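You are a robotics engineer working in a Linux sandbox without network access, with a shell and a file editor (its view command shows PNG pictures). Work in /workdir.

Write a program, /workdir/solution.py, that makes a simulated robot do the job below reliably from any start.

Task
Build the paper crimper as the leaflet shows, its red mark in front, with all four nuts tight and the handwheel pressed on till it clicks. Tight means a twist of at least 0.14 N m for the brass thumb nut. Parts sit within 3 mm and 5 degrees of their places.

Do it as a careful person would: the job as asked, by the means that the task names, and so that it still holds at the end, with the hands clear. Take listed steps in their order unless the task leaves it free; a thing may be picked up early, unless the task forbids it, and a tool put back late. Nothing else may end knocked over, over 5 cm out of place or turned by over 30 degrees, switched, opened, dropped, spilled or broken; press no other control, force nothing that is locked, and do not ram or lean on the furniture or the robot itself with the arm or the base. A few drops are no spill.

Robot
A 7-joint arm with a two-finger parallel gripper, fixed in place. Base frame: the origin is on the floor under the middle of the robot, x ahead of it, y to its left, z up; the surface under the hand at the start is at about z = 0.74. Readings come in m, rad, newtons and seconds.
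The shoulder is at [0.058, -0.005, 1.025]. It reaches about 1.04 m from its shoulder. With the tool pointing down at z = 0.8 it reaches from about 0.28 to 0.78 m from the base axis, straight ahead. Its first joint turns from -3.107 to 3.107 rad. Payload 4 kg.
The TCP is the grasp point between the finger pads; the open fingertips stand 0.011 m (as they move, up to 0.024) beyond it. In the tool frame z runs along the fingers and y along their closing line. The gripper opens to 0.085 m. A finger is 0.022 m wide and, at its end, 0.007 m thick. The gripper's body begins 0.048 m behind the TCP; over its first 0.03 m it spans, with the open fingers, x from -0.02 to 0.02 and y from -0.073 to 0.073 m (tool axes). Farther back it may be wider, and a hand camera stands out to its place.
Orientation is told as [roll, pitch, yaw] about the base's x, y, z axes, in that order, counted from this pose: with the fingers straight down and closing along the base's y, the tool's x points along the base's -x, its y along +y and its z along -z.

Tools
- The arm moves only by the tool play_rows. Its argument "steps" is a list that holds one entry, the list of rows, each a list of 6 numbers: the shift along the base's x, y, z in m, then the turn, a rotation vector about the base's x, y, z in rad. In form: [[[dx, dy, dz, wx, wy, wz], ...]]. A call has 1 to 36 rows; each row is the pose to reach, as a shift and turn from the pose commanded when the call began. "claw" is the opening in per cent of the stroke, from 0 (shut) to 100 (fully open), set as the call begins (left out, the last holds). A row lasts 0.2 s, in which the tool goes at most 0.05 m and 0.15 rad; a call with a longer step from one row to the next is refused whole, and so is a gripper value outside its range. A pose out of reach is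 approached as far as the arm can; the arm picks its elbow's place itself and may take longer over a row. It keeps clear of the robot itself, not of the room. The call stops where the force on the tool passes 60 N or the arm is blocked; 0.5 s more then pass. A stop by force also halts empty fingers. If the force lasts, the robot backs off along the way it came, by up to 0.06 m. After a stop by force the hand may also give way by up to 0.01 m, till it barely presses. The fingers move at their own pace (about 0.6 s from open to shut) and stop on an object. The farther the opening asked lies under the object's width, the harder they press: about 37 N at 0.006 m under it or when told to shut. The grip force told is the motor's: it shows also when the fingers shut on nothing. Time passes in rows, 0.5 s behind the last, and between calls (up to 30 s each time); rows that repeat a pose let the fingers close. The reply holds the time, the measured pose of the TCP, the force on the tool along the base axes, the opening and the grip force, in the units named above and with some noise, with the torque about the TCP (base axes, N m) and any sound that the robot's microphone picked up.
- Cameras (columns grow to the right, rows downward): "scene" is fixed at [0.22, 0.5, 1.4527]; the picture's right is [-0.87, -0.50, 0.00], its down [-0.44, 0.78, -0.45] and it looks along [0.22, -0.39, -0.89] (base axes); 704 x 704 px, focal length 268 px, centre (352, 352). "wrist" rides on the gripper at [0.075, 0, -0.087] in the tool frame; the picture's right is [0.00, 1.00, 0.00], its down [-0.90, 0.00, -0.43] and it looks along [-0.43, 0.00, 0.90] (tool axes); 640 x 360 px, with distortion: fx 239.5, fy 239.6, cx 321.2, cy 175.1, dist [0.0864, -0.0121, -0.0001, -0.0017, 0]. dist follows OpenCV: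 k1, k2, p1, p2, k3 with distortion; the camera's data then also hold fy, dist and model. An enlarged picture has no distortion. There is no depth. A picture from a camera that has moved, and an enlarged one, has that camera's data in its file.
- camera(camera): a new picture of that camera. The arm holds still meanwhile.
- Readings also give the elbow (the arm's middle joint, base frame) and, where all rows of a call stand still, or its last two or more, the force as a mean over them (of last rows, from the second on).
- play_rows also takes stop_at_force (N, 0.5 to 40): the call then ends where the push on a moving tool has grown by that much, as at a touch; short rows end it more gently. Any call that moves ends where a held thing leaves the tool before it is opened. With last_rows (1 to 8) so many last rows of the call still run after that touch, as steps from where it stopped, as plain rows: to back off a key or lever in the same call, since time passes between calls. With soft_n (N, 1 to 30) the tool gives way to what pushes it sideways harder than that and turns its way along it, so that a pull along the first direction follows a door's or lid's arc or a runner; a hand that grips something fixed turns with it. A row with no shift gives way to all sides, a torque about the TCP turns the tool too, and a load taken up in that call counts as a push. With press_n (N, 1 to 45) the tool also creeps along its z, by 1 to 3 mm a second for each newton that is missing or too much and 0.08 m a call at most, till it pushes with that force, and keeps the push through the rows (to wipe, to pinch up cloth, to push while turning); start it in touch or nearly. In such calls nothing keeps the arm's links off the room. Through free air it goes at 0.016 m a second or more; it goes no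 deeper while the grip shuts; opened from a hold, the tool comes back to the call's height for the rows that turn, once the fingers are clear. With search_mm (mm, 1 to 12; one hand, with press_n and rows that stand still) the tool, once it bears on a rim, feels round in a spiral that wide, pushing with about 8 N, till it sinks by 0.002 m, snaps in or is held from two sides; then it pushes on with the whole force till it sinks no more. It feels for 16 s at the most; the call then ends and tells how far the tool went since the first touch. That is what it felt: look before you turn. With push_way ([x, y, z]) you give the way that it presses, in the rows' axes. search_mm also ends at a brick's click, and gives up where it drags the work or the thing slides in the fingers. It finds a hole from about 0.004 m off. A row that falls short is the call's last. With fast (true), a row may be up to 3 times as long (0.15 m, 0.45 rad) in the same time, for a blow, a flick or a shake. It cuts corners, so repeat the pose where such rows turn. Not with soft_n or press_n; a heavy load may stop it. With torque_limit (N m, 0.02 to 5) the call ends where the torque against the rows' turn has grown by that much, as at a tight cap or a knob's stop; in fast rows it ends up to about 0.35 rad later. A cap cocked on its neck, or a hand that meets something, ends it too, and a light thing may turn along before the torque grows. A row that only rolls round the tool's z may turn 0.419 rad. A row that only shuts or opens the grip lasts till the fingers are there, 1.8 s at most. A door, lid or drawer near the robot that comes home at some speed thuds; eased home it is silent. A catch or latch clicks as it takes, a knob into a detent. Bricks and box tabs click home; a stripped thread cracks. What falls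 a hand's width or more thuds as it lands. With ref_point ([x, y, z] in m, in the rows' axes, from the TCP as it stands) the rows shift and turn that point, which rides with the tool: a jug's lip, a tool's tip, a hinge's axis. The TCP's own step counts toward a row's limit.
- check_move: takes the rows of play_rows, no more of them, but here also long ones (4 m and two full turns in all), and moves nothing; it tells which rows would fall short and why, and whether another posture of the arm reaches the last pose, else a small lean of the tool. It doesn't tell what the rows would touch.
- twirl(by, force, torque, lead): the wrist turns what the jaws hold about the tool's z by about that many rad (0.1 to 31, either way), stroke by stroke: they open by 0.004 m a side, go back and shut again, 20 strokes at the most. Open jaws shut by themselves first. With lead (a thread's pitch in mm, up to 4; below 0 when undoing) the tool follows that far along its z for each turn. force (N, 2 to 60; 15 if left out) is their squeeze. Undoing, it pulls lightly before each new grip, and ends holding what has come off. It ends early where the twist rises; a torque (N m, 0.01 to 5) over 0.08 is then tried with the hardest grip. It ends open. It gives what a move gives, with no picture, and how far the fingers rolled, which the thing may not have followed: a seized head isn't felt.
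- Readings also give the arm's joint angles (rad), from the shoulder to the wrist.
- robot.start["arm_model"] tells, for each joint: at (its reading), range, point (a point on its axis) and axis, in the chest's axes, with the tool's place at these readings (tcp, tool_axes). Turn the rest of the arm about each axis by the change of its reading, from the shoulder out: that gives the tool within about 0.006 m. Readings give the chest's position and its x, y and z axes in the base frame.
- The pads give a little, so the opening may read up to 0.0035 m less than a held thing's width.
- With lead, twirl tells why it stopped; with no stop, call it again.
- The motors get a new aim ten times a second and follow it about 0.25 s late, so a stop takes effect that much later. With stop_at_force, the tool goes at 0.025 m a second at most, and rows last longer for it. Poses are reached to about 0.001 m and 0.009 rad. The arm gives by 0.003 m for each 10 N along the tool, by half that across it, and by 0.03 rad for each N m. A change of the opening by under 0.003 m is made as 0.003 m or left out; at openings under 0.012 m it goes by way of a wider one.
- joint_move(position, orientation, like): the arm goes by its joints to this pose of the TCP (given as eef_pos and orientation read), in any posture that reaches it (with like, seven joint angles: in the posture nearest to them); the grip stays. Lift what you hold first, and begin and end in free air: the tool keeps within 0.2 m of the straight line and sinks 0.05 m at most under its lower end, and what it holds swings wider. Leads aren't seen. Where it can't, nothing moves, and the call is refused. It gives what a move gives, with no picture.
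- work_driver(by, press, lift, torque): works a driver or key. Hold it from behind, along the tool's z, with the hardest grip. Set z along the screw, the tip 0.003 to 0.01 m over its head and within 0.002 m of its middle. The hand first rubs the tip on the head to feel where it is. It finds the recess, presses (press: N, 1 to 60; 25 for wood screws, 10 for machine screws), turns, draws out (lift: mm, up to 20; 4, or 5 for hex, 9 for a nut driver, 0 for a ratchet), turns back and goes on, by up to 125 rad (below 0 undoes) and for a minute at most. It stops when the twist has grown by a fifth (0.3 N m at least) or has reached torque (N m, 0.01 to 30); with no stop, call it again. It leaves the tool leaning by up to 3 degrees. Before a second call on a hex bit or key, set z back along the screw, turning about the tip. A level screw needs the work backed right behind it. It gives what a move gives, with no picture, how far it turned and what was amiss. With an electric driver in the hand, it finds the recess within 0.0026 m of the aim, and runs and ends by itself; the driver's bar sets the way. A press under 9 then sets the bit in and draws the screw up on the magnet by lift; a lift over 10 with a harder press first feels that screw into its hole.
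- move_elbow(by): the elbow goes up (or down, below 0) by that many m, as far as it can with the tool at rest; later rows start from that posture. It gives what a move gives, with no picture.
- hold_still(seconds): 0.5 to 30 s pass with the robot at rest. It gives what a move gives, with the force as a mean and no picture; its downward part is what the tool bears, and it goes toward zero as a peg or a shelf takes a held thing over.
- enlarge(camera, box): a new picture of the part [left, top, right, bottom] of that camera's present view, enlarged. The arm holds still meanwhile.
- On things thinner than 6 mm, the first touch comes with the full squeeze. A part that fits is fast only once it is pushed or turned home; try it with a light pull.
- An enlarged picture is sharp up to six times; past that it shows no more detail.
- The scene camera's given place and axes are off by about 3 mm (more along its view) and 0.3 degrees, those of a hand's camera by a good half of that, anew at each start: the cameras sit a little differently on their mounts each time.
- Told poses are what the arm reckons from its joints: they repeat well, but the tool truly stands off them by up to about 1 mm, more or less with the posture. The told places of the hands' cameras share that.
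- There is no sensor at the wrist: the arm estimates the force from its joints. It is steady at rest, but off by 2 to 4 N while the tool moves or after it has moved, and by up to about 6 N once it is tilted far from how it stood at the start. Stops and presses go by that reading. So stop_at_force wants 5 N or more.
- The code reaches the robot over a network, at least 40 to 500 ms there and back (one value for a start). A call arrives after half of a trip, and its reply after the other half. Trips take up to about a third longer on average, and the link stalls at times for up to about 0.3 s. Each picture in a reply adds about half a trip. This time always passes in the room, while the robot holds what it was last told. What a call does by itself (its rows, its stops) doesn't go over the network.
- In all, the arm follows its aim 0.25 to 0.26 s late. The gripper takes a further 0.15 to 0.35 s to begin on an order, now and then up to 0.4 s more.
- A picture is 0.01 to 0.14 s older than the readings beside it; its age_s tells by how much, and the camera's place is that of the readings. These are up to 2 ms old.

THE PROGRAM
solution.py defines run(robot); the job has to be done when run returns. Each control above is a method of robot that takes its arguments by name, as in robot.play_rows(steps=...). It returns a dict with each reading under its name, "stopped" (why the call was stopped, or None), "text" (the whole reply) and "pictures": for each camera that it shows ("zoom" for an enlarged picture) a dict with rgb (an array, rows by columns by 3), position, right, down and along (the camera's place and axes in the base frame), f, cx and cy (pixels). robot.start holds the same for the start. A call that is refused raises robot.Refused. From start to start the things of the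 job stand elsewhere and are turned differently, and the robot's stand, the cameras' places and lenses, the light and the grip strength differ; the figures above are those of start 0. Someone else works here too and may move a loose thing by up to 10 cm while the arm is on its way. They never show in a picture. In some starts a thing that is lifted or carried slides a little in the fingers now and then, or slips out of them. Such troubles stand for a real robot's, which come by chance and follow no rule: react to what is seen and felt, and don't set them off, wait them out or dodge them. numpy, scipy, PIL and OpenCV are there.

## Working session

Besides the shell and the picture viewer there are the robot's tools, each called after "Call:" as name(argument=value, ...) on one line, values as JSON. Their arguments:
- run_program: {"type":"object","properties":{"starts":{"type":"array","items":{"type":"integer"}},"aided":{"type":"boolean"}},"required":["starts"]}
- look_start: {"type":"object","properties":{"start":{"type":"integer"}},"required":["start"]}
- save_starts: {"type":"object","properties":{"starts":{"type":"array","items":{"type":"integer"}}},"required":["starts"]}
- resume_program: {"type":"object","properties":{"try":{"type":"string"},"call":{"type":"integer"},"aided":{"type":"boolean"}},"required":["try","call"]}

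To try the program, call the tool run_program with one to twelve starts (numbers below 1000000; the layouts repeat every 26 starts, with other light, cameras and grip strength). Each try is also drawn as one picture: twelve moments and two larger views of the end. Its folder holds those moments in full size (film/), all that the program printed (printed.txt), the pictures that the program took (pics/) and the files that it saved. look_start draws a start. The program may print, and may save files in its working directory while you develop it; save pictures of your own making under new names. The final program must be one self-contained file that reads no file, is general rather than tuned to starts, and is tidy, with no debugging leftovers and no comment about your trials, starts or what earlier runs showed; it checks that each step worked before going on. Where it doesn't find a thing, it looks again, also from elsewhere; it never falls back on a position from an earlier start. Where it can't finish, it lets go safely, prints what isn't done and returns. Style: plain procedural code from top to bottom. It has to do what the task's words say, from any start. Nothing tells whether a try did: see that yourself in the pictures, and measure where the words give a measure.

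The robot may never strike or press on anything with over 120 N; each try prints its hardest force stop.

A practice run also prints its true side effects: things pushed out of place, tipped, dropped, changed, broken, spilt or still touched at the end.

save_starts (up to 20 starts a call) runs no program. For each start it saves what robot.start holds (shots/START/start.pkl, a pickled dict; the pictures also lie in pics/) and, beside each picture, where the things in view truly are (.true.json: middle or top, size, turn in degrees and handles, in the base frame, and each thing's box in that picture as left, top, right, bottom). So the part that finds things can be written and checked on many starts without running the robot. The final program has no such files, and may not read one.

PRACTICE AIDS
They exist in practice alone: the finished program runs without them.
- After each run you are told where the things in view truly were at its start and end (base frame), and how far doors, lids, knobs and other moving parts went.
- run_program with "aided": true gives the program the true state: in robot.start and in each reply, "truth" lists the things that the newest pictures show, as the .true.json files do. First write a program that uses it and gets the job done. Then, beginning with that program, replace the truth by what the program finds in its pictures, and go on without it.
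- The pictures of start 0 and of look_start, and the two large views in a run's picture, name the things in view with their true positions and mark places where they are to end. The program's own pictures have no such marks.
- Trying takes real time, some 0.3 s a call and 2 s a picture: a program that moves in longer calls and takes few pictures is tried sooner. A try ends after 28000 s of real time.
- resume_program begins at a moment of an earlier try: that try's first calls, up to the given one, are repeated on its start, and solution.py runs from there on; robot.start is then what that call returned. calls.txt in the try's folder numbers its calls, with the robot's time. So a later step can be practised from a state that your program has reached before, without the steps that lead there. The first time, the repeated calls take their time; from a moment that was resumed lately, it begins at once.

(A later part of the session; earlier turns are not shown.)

```bash
cd /workdir && cat src/h_put.py src/i_run.py; for f in spy.py show.py e5.py e7.py e8.py blob.py ed.py dv.py lg.sh m.sh; do echo "#### $f"; cat dev/$f; done; cat /tmp/t10.py
```

```text
# ---------------------------------------------------------------- putting parts on
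# A seat is the pose on the base that the held part is to take.

def tool_for(cell, step, seat, left):
    """The tool's pose when the held part has so far left to go to its seat."""
    return cell["base"] @ shift(-left * step["way"]) @ seat @ inverse(cell["held"]["grip"])


def left_to_go(cell, step, seat):
    return (seat - inverse(cell["base"]) @ held_pose(cell))[:3, 3] @ step["way"]


def bring(cell, step, seat, left, pace, force):
    goal = tool_for(cell, step, seat, left)
    return feel_to(cell, goal, pace, force, pivot=(goal @ cell["held"]["grip"])[:3, 3])


def measure_seat(cell, step, seat):
    """Looks past the held part at what it goes onto; gives the seat as that shows it."""
    above = raised(cell, tool_for(cell, step, seat, step["entry"] + 10))
    inward = np.copysign(60, above[:3, 1] @ (cell["base"] - above)[:3, 3])
    travel(cell, within_reach(cell, raised(cell, above @ shift(-45, inward, 0))))
    anchor, spot = step["anchor"], seat[:3, 3] - step["entry"] * step["way"]
    posts = [foot + height * Z for feet, height in ((STUDS, STUD_TOP), (PINS, PIN_TOP)) for foot in feet]
    posts = sorted(posts, key=lambda post: np.linalg.norm(post - spot))[:4]
    view = view_of(cell, apply(cell["base"], posts + [spot, spot * (1, 1, 0)]), 14)
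    held, parts = solids_of(cell["held"]["kind"], held_pose(cell)), crimper(cell)
    screens = held + solids_in(parts[1:])
    base, match = fit([view], SHAPES["base"], cell["base"], (0.7, 0.7, 0.4, 0.01, 0.01, 0.2), screens=screens, reaches=REACHES[2:])
    show(view, "base", [("base", base)], screens, f"{match:.2f} change {step_between(cell['base'], base) * (1, 1, 1, 57.3, 57.3, 57.3)}")  # DEV
    if match < 0.25:
        raise Trouble("the base is not where it was")
    cell["base"] = base
    if not anchor:
        return seat
    view = view_of(cell, apply(base, [spot - 12 * Z]), 30)
    screens = held + solids_in(part for part, built in zip(parts[1:], cell["built"]) if built is not anchor)
    pose, match = fit([view], SHAPES[anchor["kind"]], base @ anchor["pose"], (0.5, 0.5, 0.05, 0.01, 0.01, 0.2), screens=screens, reaches=REACHES[3:])
    show(view, "anchor", [(anchor["kind"], pose)], screens, f"{match:.2f} change {step_between(base @ anchor['pose'], pose) * (1, 1, 1, 57.3, 57.3, 57.3)}")  # DEV
    return shift(apply(inverse(base) @ pose @ inverse(anchor["pose"]), step["pose"][:3, 3]) - seat[:3, 3]) @ seat


def line_up(cell, step, seat):
    """Brings the held part to just before where it meets the crimper."""
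    entry = step["entry"]
    travel(cell, within_reach(cell, raised(cell, tool_for(cell, step, seat, entry + 10))))
    measure_grip(cell)
    if np.linalg.norm((tool_for(cell, step, seat, entry + 10) - cell["tool"])[:3, 3]) > 12:
        if not bring(cell, step, seat, entry + 10, 5, 10):
            raise Trouble(f"something is in the way of the {step['name']}")
        measure_grip(cell)
    for left in (entry + 5, entry + 1.5):
        bring(cell, step, seat, left, 2, 8)
    log("lined up", (inverse(cell["base"]) @ held_pose(cell) - seat)[:3, 3])  # DEV


def wiggle(cell, step, seat):
    """Circles with a part that has caught, pressing it on a little more each turn."""
    way = cell["base"][:3, :3] @ step["way"]
    start = tool_for(cell, step, seat, left_to_go(cell, step, seat))
    poses = [shift(growth * (1.8 * spoke + 2.0 * way)) @ start
             for growth, spoke in zip(np.linspace(0.3, 1, 18), np.tile(spokes(way, 6), (3, 1)))]
    play(cell, [within_reach(cell, pose) for pose in poses + [shift(2 * way) @ start]], stop_at_force=12)


def slide_on(cell, step, seat):
    """Slides the lined-up part to its seat, slowly where it may catch; tells whether it got there."""
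    free = step["entry"] - step["catch"]
    stages = [(free + 7, 1.2, 8), (free, 1, 8), (4, 4, 12), (-5, 0.8, 6)]
    for _ in range(4):
        for left, pace, force in stages:
            if left < left_to_go(cell, step, seat) - 2 and not bring(cell, step, seat, left, pace, force):
                break
        log("left", left_to_go(cell, step, seat), (inverse(cell["base"]) @ held_pose(cell) - seat)[:3, 3], cell["force"])  # DEV
        if not holding(cell) or left_to_go(cell, step, seat) < 3.5:
            return holding(cell)
        wiggle(cell, step, seat)
    return False


def check_place(cell, step):
    seat = cell["base"] @ step["pose"]
    view = view_of(cell, corners_of(solids_of(step["kind"], seat)), 10)
    screens = solids_in(crimper(cell))
    pose, match = fit([view], SHAPES[step["kind"]], seat, (1, 1, 1, 1, 1, 1), screens=screens, reaches=REACHES[3:])
    score = evidence(view, step["kind"], pose, screens)
    show(view, "check", [(step["kind"], pose)], screens, f"{score:.2f} {match:.2f} off {step_between(seat, pose) * (1, 1, 1, 57.3, 57.3, 57.3)}")  # DEV


def put_on(cell, step, plan):
    seat = inverse(cell["base"]) @ plan["goal"]
    for _ in range(3):
        seat = measure_seat(cell, step, seat)
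        line_up(cell, step, seat)
        if step["kind"] in ("thumb nut", "handwheel"):
            return experiment(cell, step, seat)
        if slide_on(cell, step, seat):
            break
        bring(cell, step, seat, step["entry"] + 10, 4, 25)
    else:
        raise Trouble(f"the {step['name']} did not go on")
    let_go(cell, plan["release"])
    move(cell, within_reach(cell, raised(cell, shift(15 * Z) @ cell["tool"])), 20)
    check_place(cell, step)
    cell["built"].append(step)


# ---------------------------------------------------------------- the job

def new_cell(robot):
    start = robot.start
    wrist = start["pictures"]["wrist"]
    cell = dict(robot=robot, held=None, built=[], loose=[], holders=None, correction=SAME, cast=np.zeros(2),
                shoulder=1000 * np.add(start["arm_model"]["point"][1], start["chest position"]),
                lens=dict(f=wrist["f"], centre=np.array([wrist["cx"], wrist["cy"]])))
    take_in(cell, start)
    cell["mount"] = inverse(cell["tool"]) @ camera_pose(wrist)
    return cell
#### spy.py


# ================= development only =================
import builtins as _b, pickle as _pk, time as _t, traceback as _tb
_log = open("log.txt", "w")
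_T0 = _t.time()
def log(*a):
    _b.print(f"[{_t.time()-_T0:6.0f}]", *a, file=_log, flush=True)
def print(*a):
    log("PRINT", *a); _b.print(*a)
import warnings; warnings.filterwarnings("ignore")
np.set_printoptions(precision=2, suppress=True, linewidth=200)
def ps(P): return f"{P[:3,3].round(2)} rpy {Rotation.from_matrix(P[:3,:3]).as_euler('xyz',degrees=True).round(1)}"
_STD = ('clock','eef_pos','orientation','ft_force','moment','gripper_width','grasp_force','joint angles','elbow','chest position','chest axes',"joints allow a turn about the tool's z of")
class Spy:
    def __init__(self, robot):
        self._r = robot; self.start = robot.start; self.Refused = robot.Refused; self.n = 0
    def __getattr__(self, name):
        def call(**kw):
            self.n += 1
            short = {k: (f"{len(v[0])} rows to {(np.array(v[0][-1])*[1000,1000,1000,57.3,57.3,57.3]).round(1)}" if k == 'steps' else v) for k, v in kw.items()}
            try:
                r = getattr(self._r, name)(**kw)
            except self.Refused as e:
                log(f"#{self.n}", name, short, "REFUSED", e); raise
            if 'eef_pos' in r:
                extra = [l for l in r['text'].split('\n') if l.split(':')[0] not in _STD]
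                log(f"#{self.n}", name, short, f"-> t={r['clock']} p={(1000*np.array(r['eef_pos'])).round(1)} o={np.degrees(r['orientation']).round(1)} F={r['ft_force']} M={r['moment']} w={1000*r['gripper_width']:.1f} g={r['grasp_force']} q={r['joint angles']}", r['stopped'] or '', extra or '')
            else:
                log(f"#{self.n}", name, short, [(k, p['rgb'].shape, p['f']) for k, p in r.get('pictures', {}).items()])
            self.last = r
            return r
        return call
#### show.py
import os as _os
_shown = [0]
def show(view, tag, items, screens=(), text=""):
    _shown[0] += 1
    im = np.clip(view['image'][:, :, ::-1] * 1.15, 0, 255).astype(np.uint8).copy()
    for kind, pose in items:
        pts, n, gap, w = match_edges(view, SHAPES[kind] if isinstance(kind, str) else kind, pose, 0.35, screens)
        for u, ww in zip(project(view, pts)[0], w):
            cv2.circle(im, (int(u[0] * 16), int(u[1] * 16)), 14, (0, 255, 0) if ww > 0.3 else (0, 0, 255), -1, cv2.LINE_AA, 4)
    cv2.putText(im, f"{_shown[0]} {tag} {text[:5]}", (4, 18), 0, .6, (0, 255, 255), 2)
    cv2.imwrite(f"v{_shown[0]:03d}_{tag}.jpg", im, [cv2.IMWRITE_JPEG_QUALITY, 85])
    v = dict(view); v['image'] = view['image'].astype(np.float16)
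    if KEEP: _pk.dump(dict(view=v, items=items, screens=screens, cell={k: x for k, x in CELL[0].items() if k != 'robot'}), open(f"v{_shown[0]:03d}_{tag}.pkl", 'wb'))
    log(f"v{_shown[0]:03d}", tag, [(k if isinstance(k, str) else 'shape', ps(p)) for k, p in items], text)
KEEP = True
CELL = [None]
def checkpoint(cell, name):
    log("CHECKPOINT", name, "call", cell['robot'].n)
    _pk.dump(dict(n=cell['robot'].n, cell={k: v for k, v in cell.items() if k != 'robot'}), open(f"cp_{name}.pkl", 'wb'))
def restore(robot, blob):
    import base64, zlib
    d = _pk.loads(zlib.decompress(base64.b64decode(blob))); cell = d['cell']; cell['robot'] = robot; robot.n = d['n']
    cell['built'] = [next(s for s in STEPS if s['name'] == b['name']) for b in cell['built']]
    CELL[0] = cell
    return cell
#### e5.py
def run(robot):
    robot=Spy(robot)
    try:
        cell=CELL[0]=new_cell(robot)
        get_bearings(cell); log('base',ps(cell['base']),'corr',ps(cell['correction']))
        survey(cell)
        for t in cell['loose']: log(t['kind'],ps(t['pose']),round(t['score'],2))
        for i,step in enumerate(STEPS[:10]):
            checkpoint(cell,i); log('=====',step['name'])
            put_on(cell,step,fetch(cell,step))
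        checkpoint(cell,10)
    except Exception:
        log(_tb.format_exc()); print(_tb.format_exc()[-300:])
#### e7.py
def twirl(cell,**kw):
    r=take_in(cell,cell['robot'].twirl(**kw)); return r
def experiment(cell,step,seat):
    checkpoint(cell,'lined'); log('seat',seat.tolist())
    bring(cell,step,seat,step['entry']-8,0.6,5)
    log('left',left_to_go(cell,step,seat))
    checkpoint(cell,'touch')
    view=view_of(cell,corners_of(solids_of('thumb nut',held_pose(cell))),14); show(view,'nut',[('thumb nut',held_pose(cell))])
    twirl(cell,by=6.3,lead=1,force=15,torque=0.2)
    log(cell['robot'].last['text']); log('left',left_to_go(cell,step,seat))
    view=view_of(cell,corners_of(solids_of('thumb nut',held_pose(cell))),14); show(view,'nut',[('thumb nut',held_pose(cell))])
    twirl(cell,by=12.6,lead=1,force=15,torque=0.2)
    log('left',left_to_go(cell,step,seat))
    view=view_of(cell,corners_of(solids_of('thumb nut',held_pose(cell))),14); show(view,'nut',[('thumb nut',held_pose(cell))])
    checkpoint(cell,'end')
def run(robot):
    robot=Spy(robot)
    try:
        cell=restore(robot,BLOB)
        step=STEPS[10]
        put_on(cell,step,fetch(cell,step))
    except Exception:
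        log(_tb.format_exc()); print(_tb.format_exc()[-300:])
#### e8.py
def twirl(cell,**kw):
    r=take_in(cell,cell['robot'].twirl(**kw)); return r
def experiment(cell,step,seat):
    cell['seat']=seat
    checkpoint(cell,'wheel')
    for left,force in ((10,8),(6,8),(3,10),(1,12),(-1,14),(-3,16),(-5,20),(-7,25)):
        ok=bring(cell,step,seat,left,0.6,force)
        log('left',left_to_go(cell,step,seat),ok,cell['force']@cell['base'][:3,:3])
    view=view_of(cell,corners_of(solids_of('handwheel',held_pose(cell))),30); show(view,'wheel',[('handwheel',held_pose(cell)),('base',cell['base'])])
def run(robot):
    robot=Spy(robot)
    try:
        cell=restore(robot,BLOB)
        step=STEPS[10]
        twirl(cell,by=31,lead=1,force=15,torque=0.2)
        log(robot.last['text'])
        cell['held']=None
        feel_to(cell,cell['tool']@shift(-28*Z),5,15)
        move(cell, within_reach(cell, raised(cell, shift(15 * Z) @ cell["tool"])), 20)
        check_place(cell,step); cell['built'].append(step)
        checkpoint(cell,11)
        step=STEPS[14]
        put_on(cell,step,fetch(cell,step))
    except Exception:
        log(_tb.format_exc()); print(_tb.format_exc()[-300:])
#### blob.py
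import sys,base64,zlib
print("BLOB=%r"%base64.b64encode(zlib.compress(open(f'/workdir/runs/{sys.argv[1]}/cp_{sys.argv[2]}.pkl','rb').read())).decode())
#### ed.py
def sub(f,a,b):
    f='/workdir/src/'+f; s=open(f).read(); assert s.count(a)==1,(f,a,s.count(a)); open(f,'w').write(s.replace(a,b))
def func(f,name,new):
    """replace a top-level function"""
    import re
    f='/workdir/src/'+f; s=open(f).read()
    m=re.search(r'^(@[^\n]*\n)?def '+name+r'\(.*?(?=\n\n\n|\Z)',s,re.S|re.M); assert m,name
    new=new.strip('\n')
    if new: s=s[:m.start()]+new+('\n' if m.end()==len(s) else '')+s[m.end():]
    else: s=s[:m.start()-2]+s[m.end()+1:]
    open(f,'w').write(s)
#### dv.py
import sys,glob,pickle,json,time; sys.path.insert(0,'/workdir/dev')
from mont import mont
for _f in sorted(glob.glob('/workdir/src/*.py')): exec(compile(open(_f).read(),_f,'exec'))
import warnings; warnings.filterwarnings("ignore")
np.set_printoptions(precision=2,suppress=True,linewidth=170)
def canvas(view,gain=1.15): return np.clip(view['image'][:,:,::-1]*gain,0,255).astype(np.uint8).copy()
def draw(view,shape,pose,im=None,screens=(),label=None):
    if im is None: im=canvas(view)
    pts,n,gap,w=match_edges(view,shape,pose,0.35,screens)
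    for u,ww in zip(project(view,pts)[0],w):
        cv2.circle(im,(int(u[0]*16),int(u[1]*16)),12,(0,255,0) if ww>0.3 else (0,0,255),-1,cv2.LINE_AA,4)
    if label: cv2.putText(im,label,tuple(int(x) for x in project(view,pose[:3,3])[0]),0,.4,(0,255,255),1)
    return im
def ps(P): return f"{P[:3,3].round(1)} rpy {Rotation.from_matrix(P[:3,:3]).as_euler('xyz',degrees=True).round(1)}"
def load(run):
    d=pickle.load(open(f'/workdir/runs/{run}/data.pkl','rb')); cell=d['cell']; views={}
    for e in d['data']:
        fingers=[s for p in finger_poses(e['w']) for s in placed(FINGER,e['tool']@p)]
        views.setdefault(e['tag'],[]).append(dict(make_view(e['pic'],SAME,fingers),tool=e['tool'],w=e['w']))
    return cell,views
def truth(s):
    out=[]
    for f in glob.glob(f'/workdir/shots/{s}/pics/*.true.json'):
        for t in json.load(open(f))['things']:
            if not any(t['name']==o['name'] and t['centre']==o['centre'] for o in out): out.append(t)
    return out
def lv(run,n):
    d=pickle.load(open(glob.glob(f'/workdir/runs/{run}/v{n:03d}_*.pkl')[0],'rb')); d['view']['image']=d['view']['image'].astype(np.float32); return d
DEG=np.array((1,1,1,57.3,57.3,57.3))
def log(*a): pass
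def show(*a): pass
#### lg.sh
#!/bin/bash
# lg.sh run from to [calls]  : compact log
f=/workdir/runs/$1/log.txt
sed -n "/$2/,/$3/p" $f | { if [ -z "$4" ]; then grep -v "^\[ *[0-9]*\] #"; else grep -v "enlarge"; fi; } | sed -E "s/ q=\[[^]]*\]//; s/play_rows \{'steps': //; s/'stop_at_force'/saf/; s/np.float64//; s/^\[ *[0-9]*\] //; s/\[\('[a-z ]*', '//; s/'\)\]//; s/  +/ /g; s/\[ /[/g; s/the force on the tool changed by as much as asked/FORCE/; s/([0-9]\.[0-9][0-9])[0-9]+/\1/g" | cut -c1-${W:-220}
#### m.sh
#!/bin/bash
# m.sh run cols height n1 n2 ...
r=$1; c=$2; h=$3; shift 3; f=""
for n in "$@"; do f="$f $(ls /workdir/runs/$r/v$(printf %03d $n)_*.jpg 2>/dev/null)"; done
rm -f /tmp/a.png; python3 /workdir/dev/mont.py /tmp/a.png $c $h $f
exec(open('dev/dv.py').read())
for s in map(int,sys.argv[1:]):
    cell=pickle.load(open(f'/tmp/cell{s}.pkl','rb'))
    cell['holders']=[so for t in cell['loose'] for so in holders_of(t)]
    for t in cell['loose']:
        if t['kind'] in('thumb nut','guide peg') and abs(t['pose'][2,2])>.9: t['pose']=resting(t['kind'],shift(t['pose'][:3,3]),floor_under(cell,t['pose'][:3,3]))
    out=[]
    for step in STEPS:
        for k in range(2):
            t0=time.time()
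            p=choose_plan(cell,step,[t for t in cell['loose'] if t['kind']==step['kind']][0])
            if p is None: out.append(f"\n  {step['name']}: NONE ({time.time()-t0:.0f}s)\n"); break
            a=p['thing']['pose']@p['grasp']; b=p['goal']@p['grasp']
            d=f"{step['name']}: c{p['cost']:.0f} w{p['width']} gap{p['gap']}/{p['release']} tilt {angle_between(a[:3,2],-Z):.0f}/{angle_between(b[:3,2],-Z):.0f} wind {stance(cell,a)[2]:.0f}/{stance(cell,b)[2]:.0f} tip {apply(inverse(cell['base'])@b,fingertip(p['width'])*Z)[2]:.0f} {'' if p['direct'] else 'SETDOWN'} ({time.time()-t0:.0f}s)"
            if len(sys.argv)==2 or p['cost']>11 or not p['direct'] or time.time()-t0>4: out.append(d)
            if p['direct']: cell['loose']=[t for t in cell['loose'] if t is not p['thing']]; break
            p['thing']['pose']=unspun(step['kind'],p['goal'])
        cell['built'].append(step)
    print('START',s,'\n   '.join(['']+out))
```

```bash
cd /workdir && ls runs; grep -n -A22 "twirl" runs/012_start0/log.txt | cut -c1-420 | head -50; grep -n "twirl" runs/011_start0/log.txt | cut -c1-600; tail -30 runs/012_start0/calls.txt | cut -c1-200
```

```text
002_start0
003_start0
004_start0
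005_start0
006_start0
007_start0
007_start1
007_start10
007_start11
007_start2
007_start3
007_start4
007_start5
007_start6
007_start7
007_start8
007_start9
008_start0
008_start1
009_start0
009_start1
009_start3
009_start6
010_start1
011_start0
012_start0
1:[   357] #277 twirl {'by': 31, 'lead': 1, 'force': 15, 'torque': 0.2} -> t=624.9 p=[585.4 313.3 861.4] o=[ 0.2 -0.4 33.1] F=[-0.6, -0.1, -0.1] M=[0.08, -0.08, 0.01] w=32.0 g=0.0 q=[0.796, 0.913, 0.583, 1.129, -0.487, 1.222, -2.801]  ['mean force: [-0.7, -0.16, -0.12]', 'fingers rolled: 15.533', 'strokes: 6']
2-[   357] clock: 624.9
3-eef_pos: [0.5854, 0.3133, 0.8614]
4-orientation: [0.004, -0.007, 0.578]
5-ft_force: [-0.6, -0.1, -0.1]
6-mean force: [-0.7, -0.16, -0.12]
7-moment: [0.08, -0.08, 0.01]
8-gripper_width: 0.032
9-grasp_force: 0.0
10-joint angles: [0.796, 0.913, 0.583, 1.129, -0.487, 1.222, -2.801]
11-elbow: [0.299, 0.2349, 1.2789]
12-chest position: [-0.0001, 0.0001, 1.0248]
13-chest axes: [[1.0, 0.0, 0.0], [0.0, 1.0, 0.0], [0.0, 0.0, 1.0]]
14-fingers rolled: 15.533
15-strokes: 6
16-[   359] #278 play_rows {'steps': '6 rows to [-0.1 -0.2 28.   0.  -0.  -0. ]', 'stop_at_force': 15} -> t=626.7 p=[585.  313.  889.8] o=[ 0.2 -0.5 33.1] F=[-1.6, 0.1, 1.3] M=[0.03, -0.28, -0.24] w=32.0 g=0.0 q=[0.796, 0.883, 0.592, 1.094, -0.473, 1.283, -2.815]  
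17-[   359] #279 play_rows {'steps': '1 rows to [ 0.  0. 15.  0. -0. -0.]'} -> t=627.5 p=[585.  311.9 904.7] o=[ 0.2 -0.5 33.1] F=[-1.1, 0.4, -0.2] M=[0.04, -0.1, -0.2] w=32.0 g=0.2 q=[0.794, 0.867, 0.597, 1.073, -0.464, 1.316, -2.82]  
18-[   360] #280 enlarge {'camera': 'wrist', 'box': [268, 147, 378, 209]} [('zoom', (358, 640, 3), 1387.2)]
19-[   360] v001 check [('thumb nut', '[585.16 313.5  840.1 ] rpy [ -0.   -0.2 145.6]')] 0.84 0.83 off [ 0.34 -0.17  0.85  0.13  0.15  0.09]
20-[   360] CHECKPOINT 11 call 280
21-[   363] #281 play_rows {'steps': '25 rows to [ -57.1 -198.9  -17.3  -13.5   -5.9  158.5]', 'claw': 100.0} -> t=634.1 p=[528.  113.3 887.7] o=[   0.5   10.  -167.9] F=[-0.8, 0.2, -0.5] M=[0.06, 0.11, -0.09] w=85.1 g=0.0 q=[0.182, 0.476, -0.087, 1.813, 0.089, 0.681, -0.108]  ['mean force: [-0.91, 0.12, -0.36]']
22-[   364] #282 enlarge {'camera': 'wrist', 'box': [241, 92, 398, 180]} [('zoom', (358, 640, 3), 984.6)]
23-[   365] v002 look [('handwheel', '[561.82 120.66 772.42] rpy [-180.    90.   135.1]')] 0.63 moved [ 0.09 -0.18  0.  ]
29:[   815] #273 twirl {'by': 6.3, 'lead': 1, 'force': 15, 'torque': 0.2} -> t=505.4 p=[585.5 313.3 866.4] o=[  -0.8    0.6 -155. ] F=[-0.8, -0.9, -0.7] M=[0.17, -0.25, -0.12] w=32.0 g=0.1 q=[0.403, 0.883, -0.278, 1.107, 0.218, 1.169, -0.23]  ['mean force: [-0.81, -0.82, -0.65]', 'fingers rolled: 6.301', 'strokes: 4']
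47:[   988] #275 twirl {'by': 12.6, 'lead': 1, 'force': 15, 'torque': 0.2} -> t=563.7 p=[585.  313.  865.7] o=[  -1.     0.7 -157.3] F=[-1.4, 0.0, 0.4] M=[0.11, -0.22, -0.19] w=32.0 g=0.1 q=[0.459, 0.866, -0.148, 1.119, 0.106, 1.15, -0.201]  ['mean force: [-1.27, -0.17, 0.35]', 'fingers rolled: 12.601', 'strokes: 6']
278 626.7 s play_rows
279 627.5 s play_rows
280 627.6 s enlarge
281 634.1 s play_rows
282 634.2 s enlarge
283 639.1 s play_rows
284 639.2 s enlarge
285 641.8 s play_rows
286 643.9 s play_rows
287 644.9 s play_rows
288 646.6 s play_rows
289 648.0 s play_rows
290 654.8 s play_rows
291 655.0 s enlarge
292 655.2 s enlarge
293 657.1 s play_rows
294 657.1 s enlarge
295 660.8 s play_rows
296 660.9 s enlarge
297 662.4 s play_rows
298 663.4 s play_rows
299 666.2 s play_rows
300 668.4 s play_rows
301 670.1 s play_rows
302 671.5 s play_rows
303 672.9 s play_rows
304 674.3 s play_rows
305 676.0 s play_rows
306 678.5 s play_rows
307 678.5 s enlarge
```

View /workdir/start0/pics/000_wrist.png

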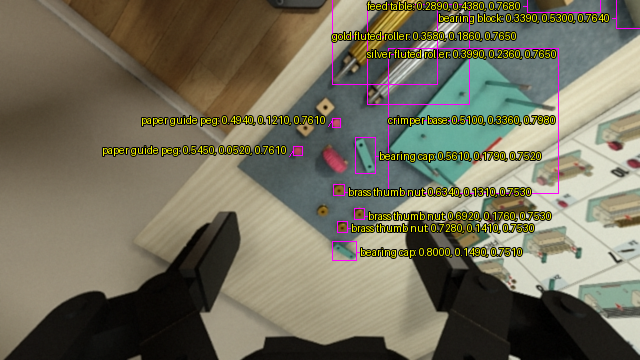

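```bash
cd /workdir && W=260 dev/lg.sh 011_start0 "lined up" "end" 1 | grep -v "^[a-z_ ]*: " | head -30; W=260 dev/lg.sh 012_start0 "CHECKPOINT wheel" "zzz" 1 | head -30; cat runs/012_start0/printed.txt | head -20; ls runs/012_start0
```

```text
lined up [-0.12 -0.68 15.66]
CHECKPOINT lined call 270
seat [[-0.49, 0.86, 2.71e-20, -74.99], [-0.86, -0.49, 4.48e-20, -23.99], [-4.92e-20, 2.45e-21, 0.99, 77.49], [0.0, 0.0, 0.0, 1.0]]
#271 '17 rows to [-0.5 -0.6 -9.7 0.2 -0.1 0.1]', saf: 5} -> t=473.4 p=[584.9 313. 866.7] o=[-0.3 0.8 -154. ] F=[-0.7, -0.7, 0.0] M=[0.01, -0.2, -0.03] w=21.1 g=35.8 stopped in row 17: the force on the tool changed by as much as was asked; the commanded pose no
left 5.86
CHECKPOINT touch call 271
v005 nut [584.92 313.34 844.96] rpy [0.3 -0.3 25.9] 
#273 twirl {'by': 6.3, 'lead': 1, 'force': 15, 'torque': 0.2} -> t=505.4 p=[585.5 313.3 866.4] o=[-0.8 0.6 -155. ] F=[-0.8, -0.9, -0.7] M=[0.17, -0.25, -0.12] w=32.0 g=0.1 ['mean force: [-0.81, -0.82, -0.65]', 'fingers rolled: 6.30', 'strokes: 4']
left 5.56
v006 nut [585.53 313.68 844.67] rpy [0.8 -0.1 24.8] 
#275 twirl {'by': 12.6, 'lead': 1, 'force': 15, 'torque': 0.2} -> t=563.7 p=[585. 313. 865.7] o=[-1. 0.7 -157.3] F=[-1.4, 0.0, 0.4] M=[0.11, -0.22, -0.19] w=32.0 g=0.1 ['mean force: [-1.27, -0.17, 0.35]', 'fingers rolled: 12.60', 'strokes: 6']
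left 4.86
v007 nut [585.23 313.58 843.8 ] rpy [1. -0.2 22.6] 
CHECKPOINT end call 276
CHECKPOINT wheel call 298
#299 '11 rows to [5.2 -3. -0.3 -0.5 -0.1 0.2]', saf: 8} -> t=666.2 p=[416.6 402.3 833. ] o=[-0.1 0.1 -34.9] F=[-0.7, -0.2, 0.3] M=[-0.03, -0.1, -0.06] w=48.3 g=35.8 
left 10.10 True [0.46 0.56 0.3 ]
#300 '8 rows to [3. -2.9 0.9 0.1 0.1 0.3]', saf: 8} -> t=668.4 p=[419.2 398.9 833.6] o=[-0.4 0.3 -34.5] F=[0.3, -0.3, -0.2] M=[0.03, 0.27, -0.08] w=48.3 g=35.8 
left 6.07 True [-0.42 0.08 -0.2 ]
#301 '6 rows to [2.9 -1.2 0.3 0.2 -0.2 -0.1]', saf: 10} -> t=670.1 p=[422.3 397.9 833.9] o=[-0.4 0.2 -34.5] F=[0.7, -0.2, -1.0] M=[0.01, 0.22, -0.06] w=48.3 g=35.6 
left 2.93 True [-0.69 -0.23 -1. ]
#302 '4 rows to [1.4 -1.4 0. 0.3 -0.1 -0.1]', saf: 12} -> t=671.5 p=[423.4 396.7 834.2] o=[0.1 0. -34.5] F=[0.1, -0.1, -1.0] M=[0.05, 0.17, -0.04] w=48.3 g=35.5 
left 1.29 True [-0.14 0.03 -1. ]
#303 '4 rows to [2. -1.3 -0.3 -0. 0.3 -0.1]', saf: 14} -> t=672.9 p=[424.9 395.1 833.5] o=[-0.2 0.8 -34.5] F=[-1.7, 0.6, -0.4] M=[0.06, 0.04, 0.02] w=48.3 g=35.8 
left -0.65 True [1.74 0.47 -0.4 ]
#304 '4 rows to [2.1 -0.8 0.4 -0.2 -0.5 -0.1]', saf: 16} -> t=674.3 p=[425.9 395.2 833.9] o=[0. 0.4 -34.9] F=[-3.8, 1.3, -0.8] M=[0.19, 0.23, 0.0] w=48.3 g=34.9 ['heard: snap']
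left -1.51 True [3.87 1.09 -0.8 ]
#305 '6 rows to [2.8 -2.1 0. -0.2 -0.1 0.3]', saf: 20} -> t=676.0 p=[425.7 394.7 833.5] o=[0.1 0.3 -34.6] F=[-8.2, 2.7, -1.0] M=[0.26, 0.2, -0.18] w=48.3 g=35.7 
left -1.66 True [8.28 2.44 -1. ]
#306 '9 rows to [4.6 -2.7 0.4 -0.2 0.1 -0. ]', saf: 25} -> t=678.5 p=[426.3 395.2 833.8] o=[-0.3 0.6 -34.7] F=[-13.6, 5.3, -0.7] M=[0.06, 0.1, -0.25] w=48.3 g=35.7 
left -1.79 True [14.2 3.36 -0.7 ]
v008 wheel [426.06 395.15 820.04] rpy [32.4 89.6 177.7]'), ('base', '[510.27 336.03 761.78] rpy [-0. 0. 145.4] 
calls.txt
cp_11.pkl
cp_wheel.pkl
film
film.png
log.txt
pics
printed.txt
solution.py
v001_check.jpg
v001_check.pkl
v002_look.jpg
v002_look.pkl
v003_look.jpg
v003_look.pkl
v004_base.jpg
v004_base.pkl
v005_anchor.jpg
v005_anchor.pkl
v006_grip.jpg
v006_grip.pkl
v007_grip.jpg
v007_grip.pkl
v008_wheel.jpg
v008_wheel.pkl
```

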